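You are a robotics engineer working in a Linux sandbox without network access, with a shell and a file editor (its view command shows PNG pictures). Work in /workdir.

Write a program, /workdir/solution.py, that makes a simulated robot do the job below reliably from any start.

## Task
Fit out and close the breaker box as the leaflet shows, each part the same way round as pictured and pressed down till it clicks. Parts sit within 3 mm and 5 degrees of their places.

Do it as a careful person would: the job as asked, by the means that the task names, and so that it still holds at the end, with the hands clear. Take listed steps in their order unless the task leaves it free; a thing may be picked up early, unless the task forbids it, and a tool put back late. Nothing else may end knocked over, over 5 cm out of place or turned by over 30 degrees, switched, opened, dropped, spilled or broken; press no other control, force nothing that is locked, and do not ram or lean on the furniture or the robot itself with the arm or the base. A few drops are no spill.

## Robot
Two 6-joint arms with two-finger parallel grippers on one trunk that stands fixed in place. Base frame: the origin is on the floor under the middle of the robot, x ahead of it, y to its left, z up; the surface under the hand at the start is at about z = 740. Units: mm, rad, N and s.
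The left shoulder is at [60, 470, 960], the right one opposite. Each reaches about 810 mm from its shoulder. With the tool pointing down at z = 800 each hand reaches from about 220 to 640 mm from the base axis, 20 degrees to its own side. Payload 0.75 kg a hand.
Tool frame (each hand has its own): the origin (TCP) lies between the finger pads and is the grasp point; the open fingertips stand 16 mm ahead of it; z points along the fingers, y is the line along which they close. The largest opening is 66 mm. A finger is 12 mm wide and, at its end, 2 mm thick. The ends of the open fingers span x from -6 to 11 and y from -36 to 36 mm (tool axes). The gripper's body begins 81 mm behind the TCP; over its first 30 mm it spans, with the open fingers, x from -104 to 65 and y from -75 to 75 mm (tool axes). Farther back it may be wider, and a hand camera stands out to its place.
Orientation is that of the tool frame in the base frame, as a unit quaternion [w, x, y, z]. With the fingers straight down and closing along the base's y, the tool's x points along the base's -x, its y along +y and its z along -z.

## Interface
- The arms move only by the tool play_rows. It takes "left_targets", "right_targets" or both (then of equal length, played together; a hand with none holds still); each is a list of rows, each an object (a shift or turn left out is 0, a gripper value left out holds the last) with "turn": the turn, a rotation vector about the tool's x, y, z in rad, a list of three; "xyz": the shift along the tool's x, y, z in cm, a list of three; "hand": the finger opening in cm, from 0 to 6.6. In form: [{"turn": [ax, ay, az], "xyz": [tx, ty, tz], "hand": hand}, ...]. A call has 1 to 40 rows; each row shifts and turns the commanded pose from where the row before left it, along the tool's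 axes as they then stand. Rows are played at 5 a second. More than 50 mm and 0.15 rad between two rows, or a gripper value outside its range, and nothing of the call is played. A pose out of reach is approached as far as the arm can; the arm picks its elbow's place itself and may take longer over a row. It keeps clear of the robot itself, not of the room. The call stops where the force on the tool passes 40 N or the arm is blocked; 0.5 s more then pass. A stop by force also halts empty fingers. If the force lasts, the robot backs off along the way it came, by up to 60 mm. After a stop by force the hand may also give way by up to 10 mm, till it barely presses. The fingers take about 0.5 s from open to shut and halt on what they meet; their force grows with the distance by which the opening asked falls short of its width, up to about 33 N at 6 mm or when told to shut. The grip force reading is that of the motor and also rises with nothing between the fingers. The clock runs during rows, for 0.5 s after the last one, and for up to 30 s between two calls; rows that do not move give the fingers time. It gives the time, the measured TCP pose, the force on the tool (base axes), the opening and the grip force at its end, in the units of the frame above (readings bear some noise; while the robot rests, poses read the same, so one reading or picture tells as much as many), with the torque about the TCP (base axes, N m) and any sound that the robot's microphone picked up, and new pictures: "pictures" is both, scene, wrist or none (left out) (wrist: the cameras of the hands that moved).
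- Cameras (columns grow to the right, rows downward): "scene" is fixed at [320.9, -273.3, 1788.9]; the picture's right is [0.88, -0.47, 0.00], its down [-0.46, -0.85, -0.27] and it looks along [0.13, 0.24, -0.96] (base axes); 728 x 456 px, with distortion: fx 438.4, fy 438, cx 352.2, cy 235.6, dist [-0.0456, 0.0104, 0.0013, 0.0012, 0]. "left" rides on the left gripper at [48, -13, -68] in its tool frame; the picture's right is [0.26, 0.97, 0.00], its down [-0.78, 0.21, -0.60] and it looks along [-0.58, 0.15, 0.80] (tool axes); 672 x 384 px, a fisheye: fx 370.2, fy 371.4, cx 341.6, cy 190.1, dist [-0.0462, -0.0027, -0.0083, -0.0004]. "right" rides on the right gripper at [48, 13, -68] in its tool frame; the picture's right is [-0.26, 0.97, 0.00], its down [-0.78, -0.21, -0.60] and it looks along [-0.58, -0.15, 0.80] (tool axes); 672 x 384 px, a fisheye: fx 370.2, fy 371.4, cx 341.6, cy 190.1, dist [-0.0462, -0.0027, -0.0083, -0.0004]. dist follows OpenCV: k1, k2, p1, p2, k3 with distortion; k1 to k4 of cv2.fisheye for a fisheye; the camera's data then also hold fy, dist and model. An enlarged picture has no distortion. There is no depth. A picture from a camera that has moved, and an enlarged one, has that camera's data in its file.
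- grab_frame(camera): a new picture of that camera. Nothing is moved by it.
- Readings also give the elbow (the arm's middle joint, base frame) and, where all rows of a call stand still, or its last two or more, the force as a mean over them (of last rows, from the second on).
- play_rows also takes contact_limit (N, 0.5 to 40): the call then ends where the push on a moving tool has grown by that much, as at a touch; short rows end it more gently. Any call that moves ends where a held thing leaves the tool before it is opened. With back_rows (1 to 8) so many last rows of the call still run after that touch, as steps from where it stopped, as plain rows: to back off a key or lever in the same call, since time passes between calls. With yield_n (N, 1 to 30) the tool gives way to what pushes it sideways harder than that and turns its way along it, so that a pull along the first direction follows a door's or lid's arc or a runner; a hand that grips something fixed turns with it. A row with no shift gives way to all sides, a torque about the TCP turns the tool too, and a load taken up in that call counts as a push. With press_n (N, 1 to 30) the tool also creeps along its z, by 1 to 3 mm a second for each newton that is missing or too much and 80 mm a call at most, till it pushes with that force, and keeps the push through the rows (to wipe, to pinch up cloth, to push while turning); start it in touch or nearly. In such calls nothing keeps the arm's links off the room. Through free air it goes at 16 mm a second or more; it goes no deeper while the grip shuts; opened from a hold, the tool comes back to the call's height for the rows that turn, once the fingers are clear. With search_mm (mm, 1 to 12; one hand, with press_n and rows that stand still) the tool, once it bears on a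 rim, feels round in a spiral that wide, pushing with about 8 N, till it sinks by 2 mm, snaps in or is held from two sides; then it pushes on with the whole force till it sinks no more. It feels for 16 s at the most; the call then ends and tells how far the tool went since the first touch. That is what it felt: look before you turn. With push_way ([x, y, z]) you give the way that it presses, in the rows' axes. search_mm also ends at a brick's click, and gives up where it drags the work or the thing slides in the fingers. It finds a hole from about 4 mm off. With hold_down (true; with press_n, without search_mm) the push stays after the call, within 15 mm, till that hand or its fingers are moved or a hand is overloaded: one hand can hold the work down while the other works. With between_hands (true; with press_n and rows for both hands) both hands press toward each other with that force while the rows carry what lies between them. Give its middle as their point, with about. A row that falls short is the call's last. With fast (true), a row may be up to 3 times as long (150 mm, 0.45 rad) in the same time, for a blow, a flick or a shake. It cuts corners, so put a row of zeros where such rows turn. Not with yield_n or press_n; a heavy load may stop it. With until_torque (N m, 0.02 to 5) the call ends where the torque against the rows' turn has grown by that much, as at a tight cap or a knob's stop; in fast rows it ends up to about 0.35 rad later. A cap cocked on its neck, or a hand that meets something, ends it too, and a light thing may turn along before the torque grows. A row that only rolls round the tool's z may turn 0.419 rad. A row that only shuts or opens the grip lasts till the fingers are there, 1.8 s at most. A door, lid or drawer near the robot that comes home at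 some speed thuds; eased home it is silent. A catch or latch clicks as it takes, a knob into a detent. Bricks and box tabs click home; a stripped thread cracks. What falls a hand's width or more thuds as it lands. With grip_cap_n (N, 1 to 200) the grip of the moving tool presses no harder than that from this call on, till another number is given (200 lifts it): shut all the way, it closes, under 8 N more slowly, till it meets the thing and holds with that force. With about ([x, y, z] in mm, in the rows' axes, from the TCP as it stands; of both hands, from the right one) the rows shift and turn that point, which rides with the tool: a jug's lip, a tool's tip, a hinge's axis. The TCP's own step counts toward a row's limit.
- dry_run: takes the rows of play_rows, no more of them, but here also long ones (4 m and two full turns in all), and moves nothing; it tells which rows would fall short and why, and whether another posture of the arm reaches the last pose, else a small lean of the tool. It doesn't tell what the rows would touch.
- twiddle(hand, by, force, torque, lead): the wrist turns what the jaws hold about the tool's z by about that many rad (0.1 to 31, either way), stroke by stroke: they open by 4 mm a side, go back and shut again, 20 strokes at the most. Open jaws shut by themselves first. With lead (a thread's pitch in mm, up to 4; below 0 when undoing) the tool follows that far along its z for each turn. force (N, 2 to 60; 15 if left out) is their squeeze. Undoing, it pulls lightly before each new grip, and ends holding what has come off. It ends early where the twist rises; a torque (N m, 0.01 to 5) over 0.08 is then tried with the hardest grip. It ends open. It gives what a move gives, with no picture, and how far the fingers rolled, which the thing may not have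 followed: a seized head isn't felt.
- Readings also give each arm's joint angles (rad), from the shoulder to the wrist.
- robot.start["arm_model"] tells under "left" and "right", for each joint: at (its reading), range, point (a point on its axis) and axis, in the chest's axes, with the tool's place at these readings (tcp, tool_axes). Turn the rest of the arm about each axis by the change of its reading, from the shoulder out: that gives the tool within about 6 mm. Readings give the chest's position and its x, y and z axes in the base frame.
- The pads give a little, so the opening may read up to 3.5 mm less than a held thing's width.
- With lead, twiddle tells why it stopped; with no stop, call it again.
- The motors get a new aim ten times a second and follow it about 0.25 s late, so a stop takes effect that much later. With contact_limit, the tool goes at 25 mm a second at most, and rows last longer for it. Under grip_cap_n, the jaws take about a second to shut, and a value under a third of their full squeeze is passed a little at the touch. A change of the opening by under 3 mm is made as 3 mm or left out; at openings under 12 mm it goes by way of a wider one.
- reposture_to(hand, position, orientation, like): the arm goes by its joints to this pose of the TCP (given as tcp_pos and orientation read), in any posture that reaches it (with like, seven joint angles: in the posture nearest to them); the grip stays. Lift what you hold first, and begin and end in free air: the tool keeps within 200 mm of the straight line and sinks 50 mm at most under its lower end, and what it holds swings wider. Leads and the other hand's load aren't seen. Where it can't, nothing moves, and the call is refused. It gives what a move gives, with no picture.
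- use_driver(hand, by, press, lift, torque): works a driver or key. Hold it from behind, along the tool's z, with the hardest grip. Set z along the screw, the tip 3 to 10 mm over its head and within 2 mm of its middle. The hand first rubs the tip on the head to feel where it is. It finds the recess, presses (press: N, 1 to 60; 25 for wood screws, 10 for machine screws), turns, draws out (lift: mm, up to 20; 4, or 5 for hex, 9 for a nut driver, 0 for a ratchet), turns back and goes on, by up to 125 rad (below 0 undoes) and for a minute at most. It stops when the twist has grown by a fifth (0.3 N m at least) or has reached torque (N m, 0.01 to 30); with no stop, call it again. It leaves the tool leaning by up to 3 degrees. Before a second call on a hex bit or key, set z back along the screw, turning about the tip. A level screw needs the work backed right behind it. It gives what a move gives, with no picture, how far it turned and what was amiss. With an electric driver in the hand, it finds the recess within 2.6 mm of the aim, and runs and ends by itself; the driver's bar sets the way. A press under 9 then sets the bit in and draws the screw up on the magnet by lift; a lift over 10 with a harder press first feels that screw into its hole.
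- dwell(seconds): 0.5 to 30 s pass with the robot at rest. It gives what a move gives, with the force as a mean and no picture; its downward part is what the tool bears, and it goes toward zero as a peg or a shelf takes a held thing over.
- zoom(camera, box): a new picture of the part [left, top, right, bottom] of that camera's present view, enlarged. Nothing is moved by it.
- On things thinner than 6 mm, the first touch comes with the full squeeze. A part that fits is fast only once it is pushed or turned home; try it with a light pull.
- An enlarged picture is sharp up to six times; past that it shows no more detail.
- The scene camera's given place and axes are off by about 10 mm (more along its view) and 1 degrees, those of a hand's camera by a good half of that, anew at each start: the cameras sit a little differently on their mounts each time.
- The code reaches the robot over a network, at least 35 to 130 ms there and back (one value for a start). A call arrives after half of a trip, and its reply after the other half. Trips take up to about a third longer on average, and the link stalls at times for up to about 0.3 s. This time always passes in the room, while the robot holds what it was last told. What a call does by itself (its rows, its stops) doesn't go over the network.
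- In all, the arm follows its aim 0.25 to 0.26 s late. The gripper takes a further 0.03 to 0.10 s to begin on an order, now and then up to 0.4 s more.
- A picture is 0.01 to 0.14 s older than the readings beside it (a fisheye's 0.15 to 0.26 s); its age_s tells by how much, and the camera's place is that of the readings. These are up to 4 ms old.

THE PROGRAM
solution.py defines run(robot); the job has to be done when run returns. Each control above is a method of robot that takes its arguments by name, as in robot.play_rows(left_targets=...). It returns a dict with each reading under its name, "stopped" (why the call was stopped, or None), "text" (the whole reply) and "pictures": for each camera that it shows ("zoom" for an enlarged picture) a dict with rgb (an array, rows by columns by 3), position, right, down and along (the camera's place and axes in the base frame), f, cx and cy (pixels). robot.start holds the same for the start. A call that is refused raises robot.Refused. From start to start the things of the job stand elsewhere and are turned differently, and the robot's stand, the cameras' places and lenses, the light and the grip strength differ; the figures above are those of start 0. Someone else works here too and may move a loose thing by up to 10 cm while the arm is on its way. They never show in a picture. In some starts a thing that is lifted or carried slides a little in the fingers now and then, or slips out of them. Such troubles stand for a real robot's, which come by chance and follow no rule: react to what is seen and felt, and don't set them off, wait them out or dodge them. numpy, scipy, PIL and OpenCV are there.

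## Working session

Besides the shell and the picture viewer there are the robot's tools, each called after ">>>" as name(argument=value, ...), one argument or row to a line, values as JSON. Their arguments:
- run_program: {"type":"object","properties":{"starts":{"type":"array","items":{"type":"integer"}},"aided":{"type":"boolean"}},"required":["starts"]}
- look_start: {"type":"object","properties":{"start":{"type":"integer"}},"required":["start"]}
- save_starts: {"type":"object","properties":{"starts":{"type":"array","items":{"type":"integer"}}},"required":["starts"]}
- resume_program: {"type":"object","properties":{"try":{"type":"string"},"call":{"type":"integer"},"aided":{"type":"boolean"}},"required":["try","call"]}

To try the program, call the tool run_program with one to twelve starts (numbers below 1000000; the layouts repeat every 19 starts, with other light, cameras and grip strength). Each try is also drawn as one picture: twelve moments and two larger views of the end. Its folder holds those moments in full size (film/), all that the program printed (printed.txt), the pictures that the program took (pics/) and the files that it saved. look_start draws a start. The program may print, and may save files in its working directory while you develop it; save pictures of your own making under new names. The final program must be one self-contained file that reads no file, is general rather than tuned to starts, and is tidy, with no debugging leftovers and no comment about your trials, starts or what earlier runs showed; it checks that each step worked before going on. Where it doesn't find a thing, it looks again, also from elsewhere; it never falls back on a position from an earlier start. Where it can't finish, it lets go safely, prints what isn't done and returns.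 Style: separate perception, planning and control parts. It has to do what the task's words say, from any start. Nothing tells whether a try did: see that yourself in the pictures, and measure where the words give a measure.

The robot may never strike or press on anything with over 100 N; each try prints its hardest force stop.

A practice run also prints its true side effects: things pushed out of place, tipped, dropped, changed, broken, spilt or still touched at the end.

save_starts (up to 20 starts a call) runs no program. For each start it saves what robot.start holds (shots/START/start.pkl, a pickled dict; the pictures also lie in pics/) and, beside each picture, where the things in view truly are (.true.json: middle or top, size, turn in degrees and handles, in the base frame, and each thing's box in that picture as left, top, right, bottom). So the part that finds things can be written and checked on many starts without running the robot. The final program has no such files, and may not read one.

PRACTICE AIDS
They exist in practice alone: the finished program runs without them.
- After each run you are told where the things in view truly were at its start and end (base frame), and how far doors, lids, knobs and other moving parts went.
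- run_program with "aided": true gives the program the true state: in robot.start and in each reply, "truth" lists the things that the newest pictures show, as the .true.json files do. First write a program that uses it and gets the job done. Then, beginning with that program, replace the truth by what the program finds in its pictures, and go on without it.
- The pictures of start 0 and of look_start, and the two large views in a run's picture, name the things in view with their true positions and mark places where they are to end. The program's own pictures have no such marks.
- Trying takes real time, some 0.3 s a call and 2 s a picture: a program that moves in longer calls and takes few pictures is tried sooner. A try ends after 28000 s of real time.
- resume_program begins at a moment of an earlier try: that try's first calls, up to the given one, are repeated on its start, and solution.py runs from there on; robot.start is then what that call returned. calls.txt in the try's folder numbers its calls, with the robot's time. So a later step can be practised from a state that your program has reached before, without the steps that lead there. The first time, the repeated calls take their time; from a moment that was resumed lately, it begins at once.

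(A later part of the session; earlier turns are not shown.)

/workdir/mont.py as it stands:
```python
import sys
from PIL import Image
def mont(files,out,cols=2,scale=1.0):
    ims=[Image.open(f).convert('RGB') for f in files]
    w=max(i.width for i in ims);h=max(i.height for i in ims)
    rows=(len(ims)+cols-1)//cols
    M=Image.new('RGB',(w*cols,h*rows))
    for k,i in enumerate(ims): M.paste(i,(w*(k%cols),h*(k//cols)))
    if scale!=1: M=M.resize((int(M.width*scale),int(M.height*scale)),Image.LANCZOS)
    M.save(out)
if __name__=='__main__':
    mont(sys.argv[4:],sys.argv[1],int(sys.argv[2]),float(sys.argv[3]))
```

```bash
cd /workdir && cat src/j_job.py && cat src/h_arm.py
```

```text
# ======================================================================================
# The job
# ======================================================================================

class Job:
    """Works through the leaflet, and picks up the thread again after a setback."""

    ATTEMPTS = 10

    def __init__(self, robot):
        self.robot, self.scene = robot, Scene(robot)
        self.hands = Hands(self.scene)
        self.open_lines = dict.fromkeys(LEAFLET)  # each with the station at which it is to be done
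        self.handled, self.tried = set(), set()
        self.troubles = (Setback, robot.Refused, ValueError, IndexError, cv2.error)  # the last three: a useless picture

    def prepare(self):
        scene, arms = self.scene, [Arm(self.robot, name) for name in ('left', 'right')]
        for arm in arms:
            arm.stand_aside()
        if not any(scene.find_board() > 0.2 for _ in range(3)):
            raise Setback('the board is not to be seen')
        for arm in arms:
            arm.anchor(scene.robot_pose)
        scene.arms += arms
        scene.survey()
        for arm in arms:
            self.persist(self.hands.calibrate, arm)
        self.open_lines = plan_stations(scene)

    def carry(self, transfer, hold=None):
        """Takes a part, by way of other places if need be, till a hand holds it fit for a goal."""
        part = transfer.part
        self.handled.add(part)
        if not hold and (np.isinf(transfer.cost) or len(part.missed) > 2):
            try:
                self.hands.nudge(transfer)
            finally:
                self.scene.dismiss(part)
            raise Setback(f'the {part.shape.name} had to be pushed free')
        for _ in range(6):
            hold = hold or self.hands.pick(part, transfer)
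            place, final = transfer.put(hold)
            trace('put', final, place[:3, 3], place[2, :3])
            if final:
                return hold.arm, place
            self.hands.set_down(hold.arm, place)
            hold = None
        raise Setback(f'the {part.shape.name} cannot be turned the right way')

    def move_base(self, station):
        scene = self.scene
        for _ in range(3):
            scene.find_base()
            shift, turn = apart(scene.base.local, station)
            if shift < 2.5 and turn < 0.9 * DEG if station is STATIONS[0] else shift < 9 and turn < 4 * DEG:
                return
            for _ in scene.loose():
                if not (transfer := plan_clearing(scene, station, self.open_lines)):
                    break
                self.hands.set_down(*self.carry(transfer))
            self.hands.drag_base(station)
        raise Setback('the base does not go where it should')

    def get_ready(self, line):
        """Checks what lies where and brings the base within reach.  Returns the transfer for the line."""
        scene, shape = self.scene, line[0]
        if scene.strays(scene.overview()) or not scene.loose(shape):
            self.take_stock()
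        if not scene.loose(shape) or scene.missing(shape) and shape in self.tried:
            self.hands.search_for(shape)
        if not scene.loose(shape):
            raise Setback(f'no {shape.name} is to be seen')
        self.move_base(self.open_lines[line])
        transfer = plan_fitting(scene, line, scene.base.local)
        if np.isinf(transfer.cost) and (station := plan_other_station(scene, line)) is not None:
            self.open_lines[line] = station
            self.move_base(station)
            transfer = plan_fitting(scene, line, scene.base.local)
        return transfer

    def fit(self, transfer, place):
        part, shape, hold = transfer.part, transfer.shape, None
        self.tried.add(shape)
        if abs(part.local[2, 2]) < 0.7 and not part.refusals:
            part.local = min(part.local @ shape.twins, key=lambda placed: transfer.take(placed).cost)
        for _ in range(2):
            arm, goal = self.carry(transfer, hold)
            refusals = part.refusals
            if self.hands.insert(arm, Frame(shape.nearest(pose(place), goal), self.scene.base)):
                return
            if shape is not ENTRY or part.refusals == refusals:
                break
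            # A cable entry looks the same upside down, and only the missing click gives that away.
            part.local = part.gripped = part.local @ shape.twins[1]
            hold = Hold(arm, inv(part.local), arm.opening + 1, 0)
        part.missed.append(inv(part.local))
        raise Setback(f'the {shape.name} does not go home')

    def secure(self, part):
        """Presses on a part, and on any that has popped out, till all have clicked."""
        arms, fitted = self.scene.arms, self.scene.fitted()
        pops = [at for arm in arms for at in arm.pops]
        suspects = [part] + sorted(fitted if pops else [], key=lambda p: np.linalg.norm(pops - p.middle, axis=1).min())[:4]
        touches = [(p, spot) for p in suspects + [part] * bool(pops) for spot in PRESS_SPOTS.get(p.shape, MODULE_SPOTS)]
        while sum(arm.clicks for arm in arms) < len(fitted):
            if touches:
                self.hands.press_home(*touches.pop(0))
            elif part.fast:
                arms[0].clicks += 1
            else:
                part.attach(None)
                part.local = min(part.local @ part.shape.twins, key=lambda placed: placed[2, 2])
                self.handled.add(part)
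                raise Setback(f'the {part.shape.name} does not click')
        for arm in arms:
            arm.pops = []

    def do_line(self, line):
        place = line[1]
        while not self.scene.part_in(place):
            self.fit(self.get_ready(line), place)
        self.secure(self.scene.part_in(place))

    def free_hands(self):
        for arm in self.scene.arms:
            for _ in range(2):
                with contextlib.suppress(*self.troubles):
                    if not arm.at_rest:
                        self.hands.put_away(arm)
                    break
            else:
                trace('SETBACK giving up the load')
                self.hands.give_up(arm)

    def take_stock(self):
        self.free_hands()
        self.hands.rest()
        self.scene.find_base()
        self.scene.survey(self.handled)
        self.handled = set()

    def persist(self, step, *arguments):
        for attempt in range(self.ATTEMPTS):
            try:
                if attempt:
                    self.take_stock()
                return step(*arguments)
            except self.troubles as setback:
                print('Setback:', setback)
                trace('SETBACK', setback, '' if isinstance(setback, Setback) else 'CRASH ' + traceback.format_exc())
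        raise Setback('too many setbacks')

    def work(self):
        for line in list(self.open_lines):
            trace('=====', self, line[0].name)
            self.persist(self.do_line, line)
            del self.open_lines[line]

    def finish(self):
        """Puts the base back into its nest, sees that the cover has stayed on, and takes the hands clear."""
        self.move_base(STATIONS[0])
        if not self.open_lines and (cover := self.scene.part_in(dict(LEAFLET)[COVER])):
            self.secure(cover)
        self.hands.rest()

    def tidy_up(self):
        """Ends the job, done or not.  Returns whether the base is in its nest and the hands are clear."""
        trace('=====', self, 'nest')
        try:
            if self.open_lines:
                self.persist(self.free_hands)
            self.persist(self.finish)
            return True
        except Setback:
            with contextlib.suppress(*self.troubles):
                self.free_hands()
                self.hands.rest()
            return False


def run(robot):
    cv2.setNumThreads(1)
    job = Job(robot)
    try:
        job.prepare()
        job.work()
    except job.troubles as setback:
        print(f'Giving up: {setback}.')
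    tidy = not job.scene.arms or job.tidy_up()
    undone = [f'fitting the {shape.name}' for shape, place in LEAFLET
              if (shape, place) in job.open_lines or not job.scene.part_in(place)] + ['tidying up'] * (not tidy)
    print('Not done: ' + ', '.join(undone) if undone else 'The breaker box is fitted out and closed.')

# ======================================================================================
# Control: one arm
# ======================================================================================

class Setback(Exception):
    """A step did not go as planned."""


class Stopped(Setback):
    """A move was cut short."""


class Empty(Setback):
    """The fingers shut on nothing."""


class Arm:
    """Moves an arm by its joints, allowing for their friction and give."""

    GIVE = np.array([4.0, 3.0, 4.0, 20.0, 15.0, 30.0]) / 1000  # rad per N m
    FRICTION = np.array([[-2.4, -4, -7.3, -1, -3.5, -2], [2.2, 2.8, 6.5, 3.5, 2.5, 2.5]]) / 1000
    SAG = np.array([[0, -66, -29, -150, -80, 0], [0, -16, -30, -150, -70, 0]]) / 1000  # rad per m of lever
    JITTER = np.array([0.6, 2, 3.5, 1.5, 1.5, 4]) / 1000

    def __init__(self, robot, name):
        start = robot.start
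        self.robot, self.name = robot, name
        self.side = 1 if name == 'left' else -1
        self.chain = Chain(start['arm_model'][name])
        w, x, y, z = start[name + '_orientation']
        tool = pose(start[name + '_tcp_pos'], Rotation.from_quat([x, y, z, w]).as_matrix())
        self.shoulder = pose(start['chest position'] + self.chain.shoulder)
        self.model = Calibration(self.chain, self.shoulder, inv(tool) @ camera_pose(start['pictures'][name]))
        self.hand = Frame(pose())
        self.camera = Camera(self.model.mount, self.hand)
        self.fingers = [Frame(pose(), self.hand, finger_solids(side)) for side in (-1, 1)]
        self.links = [Frame(pose(), self.hand, gripper_solids())] + [
            Frame(pose(), None, [box(50, 50, (-60, 340), OTHER, traced=False)]) for _ in range(2)]
        self.learnt_lag, self.trim = np.zeros((2, 2, 6))
        self.correction = (np.zeros(6), np.zeros(6))
        self.clicks, self.pops, self.load = 0, [], None
        self.read(start)
        self.aim = self.home = self.q

    def stand_aside(self):
        """Takes the arm out of the scene camera's way, to the place where it rests from then on."""
        self.home = plan_rest(self, self.robot.start['pictures']['scene']['position'])
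        self.swing([self.home])
        self.sync()

    def anchor(self, robot_pose):
        self.model = Calibration(self.chain, robot_pose @ self.shoulder, self.model.mount)
        self.place_frames()

    @property
    def tool(self):
        return self.hand.local

    @property
    def at_rest(self):
        return abs(self.q - self.home).max() < 0.1

    def local_error(self, q):
        """What the last picture showed beyond the calibration; it fades as the arm moves on."""
        where, step = self.correction
        return step * np.exp(-((q - where) ** 2).sum() / 0.2 ** 2)

    def place_frames(self):
        self.hand.local = nudged(self.model.forward(self.q), self.local_error(self.q))
        self.camera.local = self.model.mount
        for side, finger in zip((-1, 1), self.fingers):
            finger.local = pose(Y * side * self.opening / 2)
        _, points, axes = self.model.frames(self.q)
        for link, start, end in zip(self.links[1:], points[1:], points[2:]):
            along = unit(end - start)
            link.local = pose(start, np.c_[np.cross(axes[1], along), axes[1], along])

    def read(self, reply):
        self.q = np.array(reply[self.name + '_joint angles'])[Chain.USED]
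        self.opening = reply[self.name + '_gripper_width']
        self.force = np.array(reply.get(self.name + '_mean force', reply[self.name + '_contact_force']))
        self.place_frames()

    def heed(self, reply):
        """Takes in the reply to a move; the parts that click home are counted, less those that pop out again."""
        self.read(reply)
        sounds = str(reply.get('heard'))
        self.clicks += sounds.count('snap') - sounds.count('pop')
        self.pops += [apply(self.tool, TIP)] * sounds.count('pop')
        if reply['stopped'] or 'now the measured' in reply['text']:
            self.aim = self.q
            raise Stopped(f"the {self.name} arm was stopped: {reply['stopped']}")

    def joints_for(self, tool):
        q = self.model.solve(tool)[0]
        return self.model.solve(nudged(tool, -self.local_error(q)))[0]

    def jacobian(self, q, point):
        """Motion of a point of the tool (mm) and turn of the tool, for each joint's turn."""
        tool, points, axes = self.model.frames(q)
        return np.c_[np.cross(axes, apply(tool, point) - points), axes].T

    def lags(self, q):
        """How far the aim leads each joint that turns back (first row) or forth (second row)."""
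        tool, points, axes = self.chain.frames(q)
        levers = np.cross(points[3] + 60 * tool[:3, 2] - points, axes)[:, 2] / 1000
        return self.FRICTION + self.SAG * levers + self.learnt_lag + self.trim

    def sync(self):
        """Tells the robot the aim outright, since a sum of many rows drifts."""
        tool = self.shoulder @ self.chain.frames(self.aim)[0]
        orientation = np.roll(Rotation.from_matrix(tool[:3, :3]).as_quat(), 1)
        self.heed(self.robot.reposture_to(hand=self.name, position=tool[:3, 3].tolist(), orientation=orientation.tolist(),
                                          like=np.insert(self.aim, 2, 0).tolist()))

    def send(self, aims, opening=None, still=0):
        """Plays a list of joint aims, one to a row where they lie near enough together."""
        rows, last = [], self.chain.frames(self.aim)[0]
        for aim in aims:
            tool = self.chain.frames(aim)[0]
            shift, turn = apart(last, tool)
            count = int(max(shift / 48, turn / 0.145)) + 1
            way = [between(last, tool, i / count) for i in range(count + 1)]
            rows += [{'xyz': list(step[:3] / 10), 'turn': list(step[3:])} for step in map(difference, way, way[1:])]
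            self.aim, last = aim, tool
        rows += [{'xyz': [0, 0, 0]} for _ in range(still)]
        if opening is not None:
            rows[0]['hand'] = float(np.clip(opening, 0, 66)) / 10
        for first in range(0, len(rows), 40):
            self.heed(self.robot.play_rows(**{self.name + '_targets': rows[first:first + 40]}))

    def follow(self, path, opening=None, still=0, push=None):
        """Leads the joints through the path and tells which way each went last.

        A joint that is to stand still is aimed well within its friction.  push adds a force: (vector, point of the tool).
        """
        aims, last, heading = [], self.q, np.zeros(6)
        low, high = self.lags(self.q)
        margin = np.minimum((high - low) / 2, 0.009)
        idle = np.clip(self.aim - self.q, low + margin, high - margin)
        for q in path:
            moves = abs(q - last) > 0.0008
            heading, last = np.where(moves, np.sign(q - last), heading), np.where(moves, q, last)
            aims.append(q + np.select([heading < 0, heading > 0], list(self.lags(q)), idle))
            if push is not None:
                aims[-1] += self.GIVE * (push[0] @ self.jacobian(q, push[1])[:3]) / 1000
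        self.send(aims, opening, still)
        return np.array([heading < 0, heading > 0])

    def follow_freely(self, path, opening=None, still=0):
        """Follows a path in free air, and learns from where the joints come to rest."""
        before, way = self.q, np.array([[-1], [1]])
        went = self.follow(path, opening, still)
        excess, moved = np.clip(self.aim - self.q - self.lags(self.q), -0.006, 0.006), abs(self.q - before) > 0.002
        self.learnt_lag += 0.08 * went * moved * (excess + self.trim)
        self.trim = np.clip(np.where(moved, 0.3 * (self.trim + went * excess),
                                     self.trim + 0.7 * went * way * np.maximum(way * excess, 0)), -0.009, 0.009)

    def swing(self, waypoints, opening=None, pace=35):
        """Travels through joint waypoints in free air, easing in and out; pace is in mm a row."""
        path = []
        for a, b in zip([self.q] + list(waypoints), waypoints):
            count = int(max(abs(b - a) * [700, 700, 450, 300, 300, 280]) / pace * 1.3) + 1
            path += [a + (b - a) * (1 - np.cos(np.pi * (i + 1) / count)) / 2 for i in range(count)]
        self.trim *= 0
        self.follow(path, opening, still=1)

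    def line(self, goal, pace):
        shift, turn = apart(self.tool, goal)
        count = int(max(shift, 200 * turn) / pace) + 1
        return [self.joints_for(between(self.tool, goal, (i + 1) / count)) for i in range(count)]

    def glide(self, goal, pace=10, opening=None):
        self.trim *= 0
        self.follow(self.line(goal, pace), opening)

    def step_to(self, goal, point, within=(0.8, 0.8, 1.5)):
        """Joint angles that bring a point of the tool near its goal; a joint turns only if that is worth its jitter."""
        scale = np.r_[within, [0.018 * min(within)] * 3]
        error = np.r_[-self.miss(goal, point), rotvec(goal @ inv(self.tool))] / scale
        used = np.array(list(itertools.product((0, 1), repeat=6)))[:, None]
        slopes = used * self.jacobian(self.q, point) / scale[:, None]
        across = slopes.transpose(0, 2, 1)
        steps = np.linalg.solve(across @ slopes + np.eye(6) / 0.04 ** 2, across @ error[:, None])
        costs = (((slopes @ steps)[..., 0] - error) ** 2).sum(1) + ((slopes * self.JITTER) ** 2).sum((1, 2))
        return self.q + steps[costs.argmin(), :, 0]

    def miss(self, goal, point):
        return apply(self.tool, point) - apply(goal, point)

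    def settle(self, goal, point, within=(0.8, 0.8, 1.5), tries=12):
        """Corrects in free air till the point of the tool is where the goal has it."""
        for _ in range(tries):
            if (abs(self.miss(goal, point)) < within).all() and apart(self.tool, goal)[1] < 2 * DEG:
                break
            self.follow_freely([self.step_to(goal, point, np.minimum(within, (1, 1, 2)))])

    def lower(self, goal, point, beyond):
        """Goes down to a pose and a little beyond, in short steps, till something holds the tool up."""
        start = self.miss(goal, point)[2]
        for height in np.linspace(start, -beyond, int(max(start + beyond, 0) / 3) + 2)[1:]:
            if self.miss(goal, point)[2] > height + 1:
                self.follow([self.step_to(shifted(goal, height * Z), point)])
            trace('  lower', height, self.miss(goal, point), self.force)
            if self.miss(goal, point)[2] > height + 4.5:
                break

    def work_in(self, goal, point):
        """Lowers the load into a seat, circling under a light push where it catches.  Returns whether it went in."""
        self.lower(goal, point, 2)
        for radius, force in ((0, 6), (1.5, 6), (2.5, 7), (3.5, 8), (1.5, 10), (3, 11)):
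            height = self.miss(goal, point)[2]
            if height < (3.2 if radius else 2):
                break
            offsets = [radius * rot(Z * a)[0] for a in np.arange(9 if radius else 0) * np.pi / 4] + [0 * X]
            self.follow([self.joints_for(shifted(goal, o + (height - 1) * Z)) for o in offsets], push=(-force * Z, point))
            trace('  wiggle', radius, self.miss(goal, point), self.force, self.opening)
            if 4 < self.miss(goal, point)[2] < height - 2:
                self.lower(goal, point, 2)
        return self.miss(goal, point)[2] < 4

    def slide(self, goal, point):
        """Moves a load that rests on something sideways till it is over its goal."""
        for _ in range(3):
            self.follow([self.step_to(shifted(goal, self.miss(goal, point)[2] * Z), point, (0.8, 0.5, 1))])
            trace('  slide', self.miss(goal, point), self.force)
            if abs(self.miss(goal, point)[1]) < 0.8:
                break

    def press(self, goal, point, hardest, clicks):
        """Presses down harder and harder till the count of clicks has passed the given one."""
        for force in np.linspace(10, hardest, round((hardest - 10) / 4) + 1):
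            if self.clicks > clicks:
                break
            q = self.step_to(shifted(goal, self.miss(goal, point)[2] * Z), point)
            q[1] = max(q[1], self.q[1]) + 0.002
            try:
                self.follow([q], push=(-force * Z, point), still=1)
            except Stopped:
                break
            trace('  press', force, self.miss(goal, point), self.force, self.opening)
        self.relax()

    def haul(self, goals):
        """Drags what the fingers hold through some poses, pushing as hard as that takes."""
        push = np.zeros(3)
        for goal in goals:
            for _ in range(6):
                try:
                    self.follow(self.line(goal, 2.5), push=(push, TIP))
                except Stopped:
                    push = np.zeros(3)
                trace('  haul', push, self.miss(goal, TIP), self.force, self.opening)
                if np.linalg.norm(self.miss(goal, TIP)) < 2:
                    break
                push = np.clip(push - np.clip(0.6 * self.miss(goal, TIP), -4, 4), -15, 15)

    def relax(self):
        self.send([self.q + self.lags(self.q).mean(0)])

    def grip(self, opening):
        self.send([self.aim], opening, still=3)
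```

View /workdir/runs/046_start191/film.png

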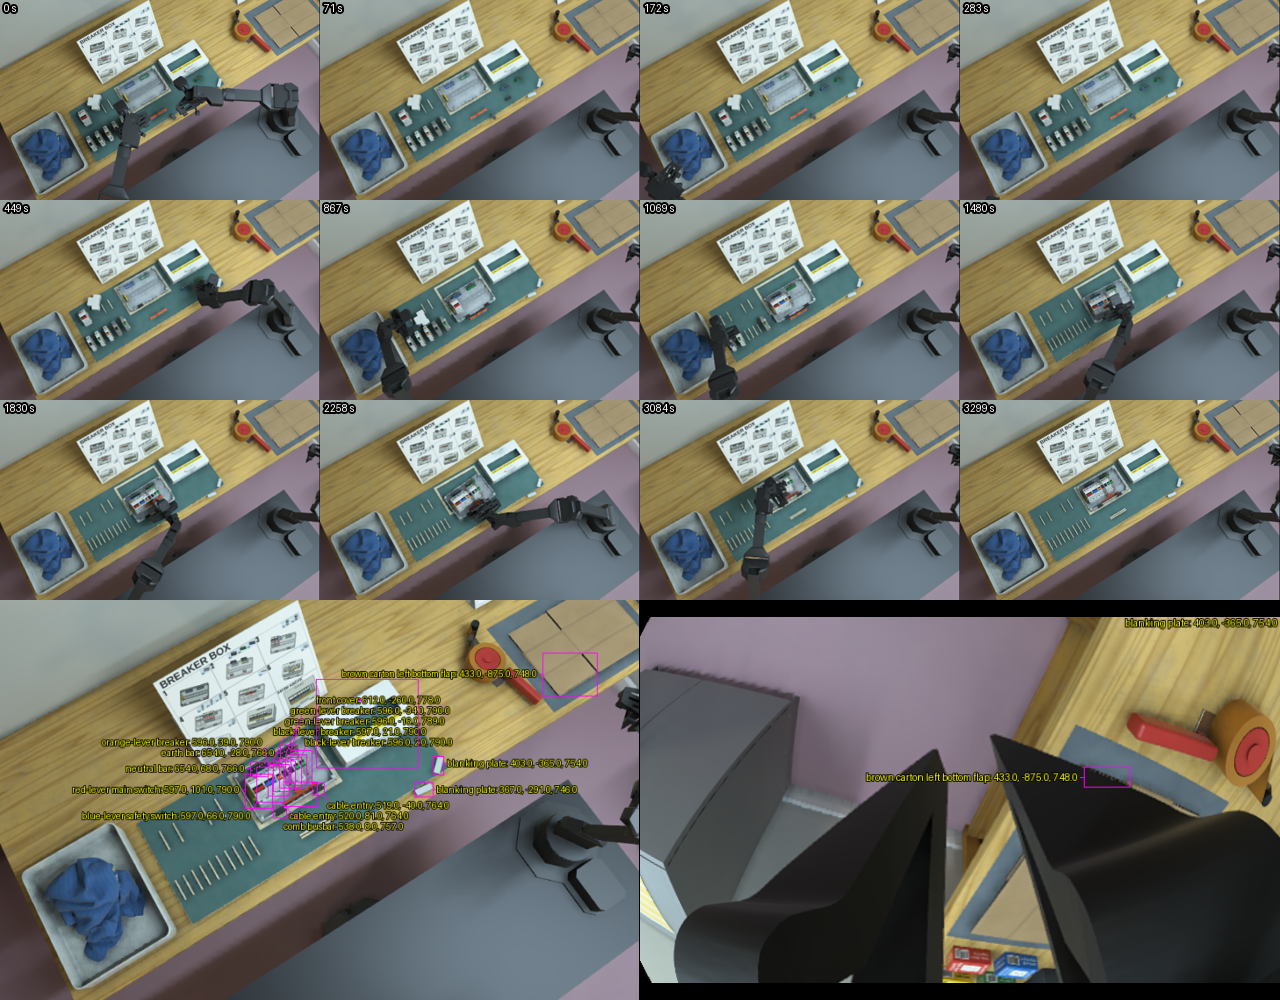

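```bash
cd /workdir && ls runs/046_start191/pics | wc -l && ls runs/046_start191/pics | head -20 && wc -l runs/046_start191/calls.txt && head -20 runs/046_start191/calls.txt
```

```text
1184
000_left.json
000_left.png
000_right.json
000_right.png
000_scene.json
000_scene.png
009_zoom.json
009_zoom.png
010_zoom.json
010_zoom.png
011_zoom.json
011_zoom.png
012_zoom.json
012_zoom.png
013_zoom.json
013_zoom.png
014_zoom.json
014_zoom.png
015_zoom.json
015_zoom.png
2550 runs/046_start191/calls.txt
1 8.6 s play_rows
2 10.6 s play_rows
3 11.3 s reposture_to
4 19.9 s play_rows
5 22.8 s play_rows
6 23.6 s reposture_to
7 23.7 s zoom
8 24.0 s zoom
9 24.0 s zoom
10 24.1 s zoom
11 24.5 s zoom
12 24.5 s zoom
13 24.6 s zoom
14 24.7 s zoom
15 24.7 s zoom
16 24.8 s zoom
17 24.8 s zoom
18 25.0 s zoom
19 25.7 s zoom
20 26.2 s zoom
031 unaided 152-161: 9/10 (159 failed: cable entry not where it was / pushed free x7, nothing moved)
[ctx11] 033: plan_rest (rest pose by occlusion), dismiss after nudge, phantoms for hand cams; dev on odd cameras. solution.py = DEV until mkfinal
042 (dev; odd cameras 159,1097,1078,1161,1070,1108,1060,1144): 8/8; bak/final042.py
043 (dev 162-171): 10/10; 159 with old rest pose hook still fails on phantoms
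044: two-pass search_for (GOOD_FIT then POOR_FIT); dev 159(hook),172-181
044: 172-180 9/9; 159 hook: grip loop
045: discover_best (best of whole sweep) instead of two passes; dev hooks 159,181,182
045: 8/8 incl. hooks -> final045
```

```bash
cd /workdir && awk '$2>1230 && $2<1800' runs/046_start191/calls.txt | awk '{printf "%s:%s:%s ", $1,$2,substr($4,1,1)} END{print ""}' | fold -w 220; cat pic.sh; ls runs/046_start191/pics | sed -n '1,2000p' | grep png | awk -F_ '{print $2}' | sort | uniq -c; grep -n "BUSBAR\|LEAD_IN\|BIASES\|FIRST_PUSHES\|PRESS_SPOTS" src/*.py
```

```text
859:1234.2:p 860:1235.0:r 861:1243.8:p 862:1248.7:p 863:1249.5:r 864:1250.2:p 865:1250.3:z 866:1252.0:p 867:1252.8:p 868:1253.5:p 869:1254.3:p 870:1255.8:p 871:1257.6:p 872:1258.3:p 873:1258.4:z 874:1266.1:p 875:1266.9:r
 876:1267.6:p 877:1267.7:z 878:1268.8:p 879:1271.0:p 880:1271.7:p 881:1272.5:p 882:1272.5:z 883:1273.7:p 884:1274.4:p 885:1275.2:p 886:1275.9:p 887:1276.7:p 888:1277.4:p 889:1278.2:p 890:1279.1:p 891:1279.9:p 892:1280.8:
p 893:1281.8:p 894:1282.5:p 895:1284.1:p 896:1285.1:p 897:1285.1:z 898:1285.3:z 899:1294.7:p 900:1297.0:p 901:1297.8:r 902:1306.4:p 903:1307.3:p 904:1308.1:r 905:1308.8:p 906:1308.9:z 907:1310.8:p 908:1311.6:p 909:1312.3
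:p 910:1313.1:p 911:1314.6:p 912:1316.4:p 913:1317.1:p 914:1317.2:z 915:1325.6:p 916:1326.3:r 917:1327.2:p 918:1327.9:p 919:1328.7:p 920:1328.7:z 921:1329.7:p 922:1330.5:p 923:1331.2:p 924:1331.3:z 925:1332.3:p 926:1333.
0:p 927:1333.8:p 928:1334.5:p 929:1335.3:p 930:1336.8:p 931:1337.8:p 932:1346.4:p 933:1351.3:p 934:1352.1:r 935:1360.7:p 936:1362.0:p 937:1362.8:r 938:1363.5:p 939:1363.6:z 940:1365.4:p 941:1366.1:p 942:1366.9:p 943:1367
.6:p 944:1369.2:p 945:1370.9:p 946:1371.7:p 947:1371.7:z 948:1375.9:p 949:1376.7:r 950:1377.5:p 951:1377.5:z 952:1380.3:p 953:1381.2:p 954:1381.9:p 955:1382.0:z 956:1383.1:p 957:1383.8:p 958:1384.6:p 959:1385.4:p 960:138
6.1:p 961:1386.9:p 962:1387.6:p 963:1388.6:p 964:1389.5:p 965:1390.3:p 966:1391.9:p 967:1392.9:p 968:1393.0:z 969:1393.1:z 970:1402.0:p 971:1404.4:p 972:1405.1:r 973:1413.7:p 974:1419.3:p 975:1420.0:r 976:1420.8:p 977:14
20.8:z 978:1423.0:p 979:1423.7:p 980:1424.5:p 981:1426.0:p 982:1427.8:p 983:1428.5:p 984:1428.6:z 985:1432.6:p 986:1433.3:r 987:1434.1:p 988:1434.8:p 989:1434.9:z 990:1436.6:p 991:1437.4:p 992:1438.1:p 993:1438.2:z 994:1
439.5:p 995:1440.4:p 996:1441.1:p 997:1441.9:p 998:1442.6:p 999:1445.4:p 1000:1448.2:p 1001:1450.7:p 1002:1453.3:p 1003:1455.8:p 1004:1456.6:p 1005:1457.5:p 1006:1457.6:z 1007:1458.7:p 1008:1458.7:z 1009:1460.3:p 1010:14
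61.0:p 1011:1461.1:z 1012:1462.4:p 1013:1463.3:p 1014:1464.0:p 1015:1464.8:p 1016:1465.5:p 1017:1466.3:p 1018:1467.0:p 1019:1469.6:p 1020:1472.3:p 1021:1474.9:p 1022:1477.5:p 1023:1480.0:p 1024:1480.8:p 1025:1481.7:p 102
6:1481.8:z 1027:1482.8:p 1028:1482.9:z 1029:1484.2:p 1030:1485.0:p 1031:1485.0:z 1032:1486.3:p 1033:1487.1:p 1034:1487.8:p 1035:1488.8:p 1036:1489.5:p 1037:1492.1:p 1038:1494.7:p 1039:1497.3:p 1040:1499.8:p 1041:1502.5:p
 1042:1503.2:p 1043:1504.2:p 1044:1504.2:z 1045:1505.3:p 1046:1505.3:z 1047:1506.9:p 1048:1507.7:p 1049:1508.4:p 1050:1508.5:z 1051:1509.8:p 1052:1510.5:p 1053:1511.3:p 1054:1512.0:p 1055:1512.8:p 1056:1513.5:p 1057:1514
.3:p 1058:1515.0:p 1059:1517.6:p 1060:1520.1:p 1061:1522.7:p 1062:1525.2:p 1063:1527.8:p 1064:1528.6:p 1065:1529.6:p 1066:1529.6:z 1067:1530.7:p 1068:1530.8:z 1069:1532.2:p 1070:1533.3:p 1071:1534.1:p 1072:1534.2:z 1073:
1543.4:p 1074:1546.8:p 1075:1547.5:r 1076:1548.3:p 1077:1548.3:z 1078:1549.4:p 1079:1550.3:p 1080:1551.1:p 1081:1551.8:p 1082:1552.7:p 1083:1553.4:p 1084:1554.2:p 1085:1554.9:p 1086:1556.5:p 1087:1557.5:p 1088:1566.1:p 1
089:1572.8:p 1090:1573.6:r 1091:1573.6:z 1092:1574.0:z 1093:1574.1:z 1094:1574.2:z 1095:1574.2:z 1096:1574.3:z 1097:1574.3:z 1098:1574.4:z 1099:1574.5:z 1100:1574.7:z 1101:1575.0:z 1102:1575.1:z 1103:1584.1:p 1104:1587.8
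:p 1105:1588.6:r 1106:1589.3:p 1107:1589.4:z 1108:1591.5:p 1109:1592.3:p 1110:1593.0:p 1111:1593.8:p 1112:1595.5:p 1113:1597.5:p 1114:1598.4:p 1115:1599.3:p 1116:1600.1:p 1117:1601.8:p 1118:1604.0:p 1119:1604.8:p 1120:16
04.8:z 1121:1605.0:z 1122:1613.2:p 1123:1614.0:r 1124:1614.7:p 1125:1614.8:z 1126:1616.0:p 1127:1616.7:p 1128:1617.5:p 1129:1619.0:p 1130:1619.8:p 1131:1620.5:p 1132:1622.1:p 1133:1623.8:p 1134:1624.6:p 1135:1624.6:z 113
6:1633.7:p 1137:1635.2:p 1138:1636.0:r 1139:1636.8:p 1140:1636.8:z 1141:1638.5:p 1142:1639.3:p 1143:1640.0:p 1144:1640.1:z 1145:1641.6:p 1146:1642.3:p 1147:1643.1:p 1148:1643.8:p 1149:1644.6:p 1150:1645.3:p 1151:1646.1:p
 1152:1648.6:p 1153:1651.3:p 1154:1653.9:p 1155:1656.4:p 1156:1659.0:p 1157:1659.7:p 1158:1660.7:p 1159:1660.7:z 1160:1661.8:p 1161:1661.9:z 1162:1663.4:p 1163:1664.2:p 1164:1664.2:z 1165:1665.7:p 1166:1666.5:p 1167:1667
.2:p 1168:1668.0:p 1169:1668.8:p 1170:1669.8:p 1171:1670.5:p 1172:1673.0:p 1173:1675.6:p 1174:1678.2:p 1175:1680.7:p 1176:1683.3:p 1177:1684.2:p 1178:1685.2:p 1179:1685.2:z 1180:1686.3:p 1181:1686.4:z 1182:1687.9:p 1183:
1688.7:p 1184:1688.7:z 1185:1690.1:p 1186:1690.9:p 1187:1691.6:p 1188:1692.4:p 1189:1693.1:p 1190:1693.9:p 1191:1694.6:p 1192:1695.3:p 1193:1696.1:p 1194:1696.9:p 1195:1697.7:p 1196:1698.5:p 1197:1701.0:p 1198:1703.6:p 1
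199:1706.2:p 1200:1708.8:p 1201:1711.3:p 1202:1712.1:p 1203:1713.2:p 1204:1713.2:z 1205:1714.3:p 1206:1714.3:z 1207:1716.2:p 1208:1716.9:p 1209:1717.0:z 1210:1718.3:p 1211:1719.1:p 1212:1719.8:p 1213:1720.6:p 1214:1721.3
:p 1215:1722.1:p 1216:1722.8:p 1217:1723.8:p 1218:1724.5:p 1219:1727.1:p 1220:1729.6:p 1221:1732.2:p 1222:1734.9:p 1223:1737.4:p 1224:1738.2:p 1225:1739.1:p 1226:1739.2:z 1227:1740.3:p 1228:1740.4:z 1229:1741.8:p 1230:17
43.1:p 1231:1743.9:p 1232:1743.9:z 1233:1753.4:p 1234:1756.2:p 1235:1756.9:r 1236:1757.7:p 1237:1758.4:p 1238:1758.5:z 1239:1759.7:p 1240:1760.4:p 1241:1761.2:p 1242:1762.0:p 1243:1762.8:p 1244:1763.5:p 1245:1764.4:p 124
6:1765.1:p 1247:1765.8:p 1248:1766.6:p 1249:1767.4:p 1250:1768.2:p 1251:1768.9:p 1252:1770.5:p 1253:1771.5:p 1254:1780.1:p 1255:1784.8:p 1256:1785.6:r 1257:1785.6:z 1258:1786.1:z 1259:1786.1:z 1260:1786.2:z 1261:1786.2:z
 1262:1786.3:z 1263:1786.4:z 1264:1786.4:z 1265:1786.5:z 1266:1786.6:z 1267:1786.9:z 1268:1787.1:z 1269:1796.1:p 
#!/bin/sh
# pic.sh run call -> file name of the picture of that call
k=$(grep -n zoom runs/$1/calls.txt | awk -F: -v c=$2 '$1==c{print NR}'); echo runs/$1/pics/$(ls runs/$1/pics | grep '_zoom.png' | sort -n | sed -n ${k}p)
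      1 left.png
      1 right.png
      1 scene.png
    589 zoom.png
src/b_models.py:46:BUSBAR_RAILS = np.array([-111, 0, 0])
src/b_models.py:56:        solids.append(box(BUSBAR_RAILS[0] + s * np.array([1.5, 5.5]), 50, (0, 8), PINE))
src/b_models.py:282:BUSBAR = Shape('busbar', busbar_solids(), ORANGE,
src/b_models.py:284:BUSBAR_WAYS = pose(1.25 * X, YAWS[::6]) @ pose(-1.25 * X)
src/b_models.py:297:           + [(BUSBAR, (-35, -9, 35)), (COVER, (0, 0, 24)), (PLATE, (0, -72, 66)), (PLATE, (0, -90, 66))])
src/b_models.py:299:                 BUSBAR, NEUTRAL_BAR, EARTH_BAR, ENTRY, PLATE]
src/b_models.py:303:LEAD_INS = {ENTRY: (0, 0, 22), NEUTRAL_BAR: (0, 0, 12), EARTH_BAR: (0, 0, 12), BUSBAR: (0, 0, 12),
src/b_models.py:305:PRESS_SPOTS = {ENTRY: [(0, 0, 18)], NEUTRAL_BAR: [(0, 0, 30)], EARTH_BAR: [(0, 0, 30)], BUSBAR: [(-2, 0, 29)],
src/b_models.py:307:MODULE_LEAD_IN, MODULE_SPOTS = (0, -5, 10), [(10, 0, 64)]
src/b_models.py:308:FIRST_PUSHES = {COVER: 10, PLATE: 26}
src/b_models.py:311:BIASES = np.array([(0, 0, 0), (-0.5, 0, 0), (0.5, 0, 0), (-1, 0, 0)])
src/b_models.py:312:ROW_BIASES = np.array([(0, 0.5, 0), (0, 2, 0), (-0.5, 0, 0), (0.5, 3.5, 0)])
src/b_models.py:313:PLATE_BIASES = np.array([(0, 0.4, 0), (-0.5, 0.8, 0), (0.5, 0, 0), (-1, 0.4, 0)])
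src/f_scene.py:260:    ways = part.local @ BUSBAR_WAYS
src/g_plan.py:162:        rails = (abs(places - BUSBAR_RAILS[:2]) < (9, 56)).all(-1)
src/g_plan.py:163:        if shape is BUSBAR and (self.relief.heights[rails] < 9).all():
src/g_plan.py:164:            result = np.concatenate([result, pose(BUSBAR_RAILS, YAWS[::6]) @ pose(-X)])
src/g_plan.py:304:    return station[0, 3] + BASE.low[0] < BUSBAR_RAILS[0]
src/i_skills.py:20:            if arm.load.shape is BUSBAR:
src/i_skills.py:108:            if part.shape is BUSBAR:
src/i_skills.py:214:        self.line_up(arm, Frame(place), height * Z, (0.6, 0.6, 3) if part.shape is BUSBAR else (2, 2, 4))
src/i_skills.py:216:        if part.shape is BUSBAR:
src/i_skills.py:234:        lead = np.array(LEAD_INS.get(shape, MODULE_LEAD_IN))
src/i_skills.py:239:        biases = PLATE_BIASES if shape is PLATE else ROW_BIASES if aside.any() else BIASES
src/i_skills.py:250:                arm.press(goal, point, FIRST_PUSHES.get(shape, 30) + 4 * min(part.refusals, 2), clicks)
src/j_job.py:107:        touches = [(p, spot) for p in suspects + [part] * bool(pops) for spot in PRESS_SPOTS.get(p.shape, MODULE_SPOTS)]
```

```bash
cd /workdir && python3 mont.py tmp/m.png 3 0.7 $(for c in 977 984 989 993 1006 1008 1011 1031 1050; do ./pic.sh 046_start191 $c; done) && sed -n 255,315p src/b_models.py && sed -n 225,290p src/f_scene.py
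```

```text
        """Of the poses in which the part looks as placed, the one most like the given."""
        return min(placed @ self.twins, key=lambda p: apart(p, like)[1])


def grip(axis, x, y, z):
    return axis, extents(x, y, z)


def module(name, width, colour):
    w = width / 2 - 0.1
    grips = [grip(axis, 22.5, w, (38, 64)) for axis in (0, 1)] + [grip(1, 30, w, (6, 38))]
    return Shape(name, module_solids(width, colour), colour,
                 grips + [grip(2, x, w, (0, 38)) for x in ((-41, -25), (25, 41))], UPRIGHT + ON_SIDE)


def bar(name, colour):
    grips = [grip(0, 6, 14, (4, 22)), grip(0, 6, 14, (12, 22)), grip(1, 6, 26, (4, 22)), grip(2, 4, 14, (0, 30))]
    return Shape(name, bar_solids(colour), colour, grips, UPRIGHT + ON_FACE, [Z])


BASE = Shape('base', base_solids(), YELLOW, [grip(0, (-78, -75), 40, (8, 24))], UPRIGHT, rests=UPRIGHT)
COVER = Shape('cover', cover_solids(), YELLOW,
              [grip(0, x, 20, (45, 60)) for x in ((-67.5, -59.5), (59.5, 67.5))], UPRIGHT, rests=UPRIGHT)
MAIN_SWITCH, SAFETY_SWITCH = module('main switch', 36, RED), module('safety switch', 36, BLUE)
ORANGE_BREAKER, GREEN_BREAKER, BLACK_BREAKER = (
    module(name + ' breaker', 18, colour) for name, colour in (('orange', AMBER), ('green', GREEN), ('black', DARK)))
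NEUTRAL_BAR, EARTH_BAR = bar('neutral bar', BLUE), bar('earth bar', GREEN)
BUSBAR = Shape('busbar', busbar_solids(), ORANGE,
               [grip(axis, (-6.5, 2.5), 9, (15, 29)) for axis in (0, 1)] + [grip(0, (-4.5, 6.5), 14, (8, 15))], ON_FACE)
BUSBAR_WAYS = pose(1.25 * X, YAWS[::6]) @ pose(-1.25 * X)
PLATE = Shape('blanking plate', plate_solids(), WHITE,
              [grip(0, 25, 8.8, (4, 12)), grip(1, 14, 8.8, (4, 12)), grip(2, 14, 8, (0, 12))],
              UPRIGHT + ON_SIDE + UPSIDE_DOWN, [Z])
ENTRY = Shape('cable entry', entry_solids(), DARK,
              [grip(0, 7, 10, (0, 18)), grip(1, 7, 17, (0, 18)), grip(2, 7, 10, (0, 18))],
              UPRIGHT + ON_FACE + UPSIDE_DOWN, [X, Y, Z])

# The leaflet: each part, in the order of fitting, with its place in the base.
LEAFLET = ([(ENTRY, (-76.5, y, 6)) for y in (60, -60)]
           + [(NEUTRAL_BAR, (58, 48, 3)), (EARTH_BAR, (58, -48, 3)), (MAIN_SWITCH, (0, 81, 5)), (SAFETY_SWITCH, (0, 45, 5))]
           + [(shape, (0, 18 - 18 * i, 5))
              for i, shape in enumerate([ORANGE_BREAKER] + 2 * [BLACK_BREAKER] + 2 * [GREEN_BREAKER])]
           + [(BUSBAR, (-35, -9, 35)), (COVER, (0, 0, 24)), (PLATE, (0, -72, 66)), (PLATE, (0, -90, 66))])
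LARGEST_FIRST = [BASE, COVER, MAIN_SWITCH, SAFETY_SWITCH, ORANGE_BREAKER, GREEN_BREAKER, BLACK_BREAKER,
                 BUSBAR, NEUTRAL_BAR, EARTH_BAR, ENTRY, PLATE]
NEST = pose([55, 0, 0])

# Where a part is lined up before it enters its seat, and where a fingertip may press on it.
LEAD_INS = {ENTRY: (0, 0, 22), NEUTRAL_BAR: (0, 0, 12), EARTH_BAR: (0, 0, 12), BUSBAR: (0, 0, 12),
            COVER: (0, 0, 15), PLATE: (0, -4, 6)}
PRESS_SPOTS = {ENTRY: [(0, 0, 18)], NEUTRAL_BAR: [(0, 0, 30)], EARTH_BAR: [(0, 0, 30)], BUSBAR: [(-2, 0, 29)],
               COVER: [(-36, 0, 45), (36, 0, 45), (-36, 70, 45), (-36, -70, 45)], PLATE: [(0, 0, 12), (8, 0, 12)]}
MODULE_LEAD_IN, MODULE_SPOTS = (0, -5, 10), [(10, 0, 64)]
FIRST_PUSHES = {COVER: 10, PLATE: 26}

# Where a part is aimed, try by try.  One in the row clicks only right against its neighbour.
BIASES = np.array([(0, 0, 0), (-0.5, 0, 0), (0.5, 0, 0), (-1, 0, 0)])
ROW_BIASES = np.array([(0, 0.5, 0), (0, 2, 0), (-0.5, 0, 0), (0.5, 3.5, 0)])
PLATE_BIASES = np.array([(0, 0.4, 0), (-0.5, 0.8, 0), (0.5, 0, 0), (-1, 0.4, 0)])
    fit, mount, information = max(results, key=lambda r: r[0])
    trace('fingers', arm.name, fit, len(results), difference(model.nominal[1], mount)[:3])
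    if fit > 0.24:
        model.add_mount(mount, information)
    arm.place_frames()


def glance(scene, arm, base_doubt=1):
    """A view from the hand's camera, by which the arm's model and the base's pose are corrected."""
    picture = scene.robot.zoom(camera=arm.name, box=[75, 0, 615, 200])['pictures']['zoom']
    view, model, base = View(picture, arm.camera, arm.links), arm.model, scene.base
    if len(model.mounts) < 3 and not arm.load:
        find_fingers(arm, view)
    bodies, doubt = scene.bodies(), model.doubt(arm.q)
    traced = [scene.board, base] + [p for p in scene.fitted() if p.shape.material == WHITE]
    priors = {arm.hand: (arm.tool, 2 * doubt),
              base: (base.local, base_doubt ** 2 * base.leeway((0.8, 0.8, 0.15), (0.1, 0.15, 0.4)))}
    if np.trace(doubt[:3, :3]) + 150 ** 2 * np.trace(doubt[3:, 3:]) > 5 ** 2:
        align(view, bodies, arm.hand, doubt)
    information = refine([view], bodies, traced, priors, (12 * base_doubt, 12, 8, 5, 3, 2))
    fit, count = agreement([view], bodies, traced)
    trace('glance', arm.name, fit, count, (arm.tool - priors[arm.hand][0])[:3, 3], 'base', base.local[:3, 3], rotvec(base.local) / DEG)
    if fit > 0.2 and count > 40:
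        shared = information[:6, 6:] @ np.linalg.solve(information[6:, 6:] + np.linalg.inv(priors[base][1]), information[6:, :6])
        model.add_sighting(arm.q, arm.tool, information[:6, :6] - shared)
        arm.correction = (arm.q, difference(model.forward(arm.q), arm.camera.world @ inv(model.mount)))
    else:
        base.local = priors[base][0]
    arm.place_frames()
    return view


def check_way_round(scene, part, view):
    """Turns the busbar, whose sides look much alike, end for end if the views so far speak for that."""
    bodies, fits = scene.bodies(), []
    ways = part.local @ BUSBAR_WAYS
    for way in ways:
        fits.append(0)
        for start in way @ pose(np.outer((-1.6, 0, 1.6), X)):
            part.local = start
            refine([view], bodies, [part], {part: (start, part.leeway((1.5, 1.5, 1), 3))}, (12, 8, 5, 3, 2), 4)
            fits[-1] = max(fits[-1], agreement([view], bodies, [part], 4)[0])
    margin = part.margin + fits[0] - fits[1]
    trace('  way round', *fits, margin)
    part.local, part.margin = ways[int(margin < 0)], abs(margin)
    if margin < 0:
        part.gripped = part.local


def refit_held(scene, part, view):
    """Finds how a part sits between the fingers, where it can swing and slide, downward above all."""
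    others, shape, hand, results = scene.bodies(part), part.shape, part.parent.world, []
    evidence, rng = Evidence(view, others, 5), np.random.default_rng(0)
    seeds = sunk = pose(np.outer((0, -10, -20, -30), hand[2, :3])) @ part.gripped
    for size in (1, 0.5, 0.25, 0.12):
        steps = rng.normal(size=(800 // len(seeds), len(seeds), 3)) * (6, 22 * DEG, 6) * size
        swings = Rotation.from_rotvec((steps * Y).reshape(-1, 3)).as_matrix().reshape(*steps.shape, 3)
        poses = (pose(TIP + steps * (X + Z), swings) @ pose(-TIP) @ seeds).reshape(-1, 4, 4)
        seeds = poses[np.argsort(-evidence.score(shape, hand @ poses, 1.5))[:10]]
    for start, play in [(part.gripped, 0.6), (seeds[0], 1.5)] + [(placed, 3) for placed in sunk]:
        carry, part.local = adjoint(inv(start) @ pose(TIP)), start
        leeway = carry @ spread((play, 0.4, play), (1, 2 + play, 1)) @ carry.T
        refine([view], others + [part], [part], {part: (start, leeway)}, (12, 8, 5, 3, 2) if play < 2 else (24, 16, 8, 5, 3, 2))
        slide = hand[:3, :3] @ (apply(start, shape.middle) - apply(part.gripped, shape.middle))
        oddness = np.linalg.norm(slide / (25, 25, 25 if slide[2] > 0 else 70)) + apart(start, part.gripped)[1]
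        if not results or within_solids(apply_all(inv(part.local)[None], TIP[None]), shape.solids, 4).any():
```

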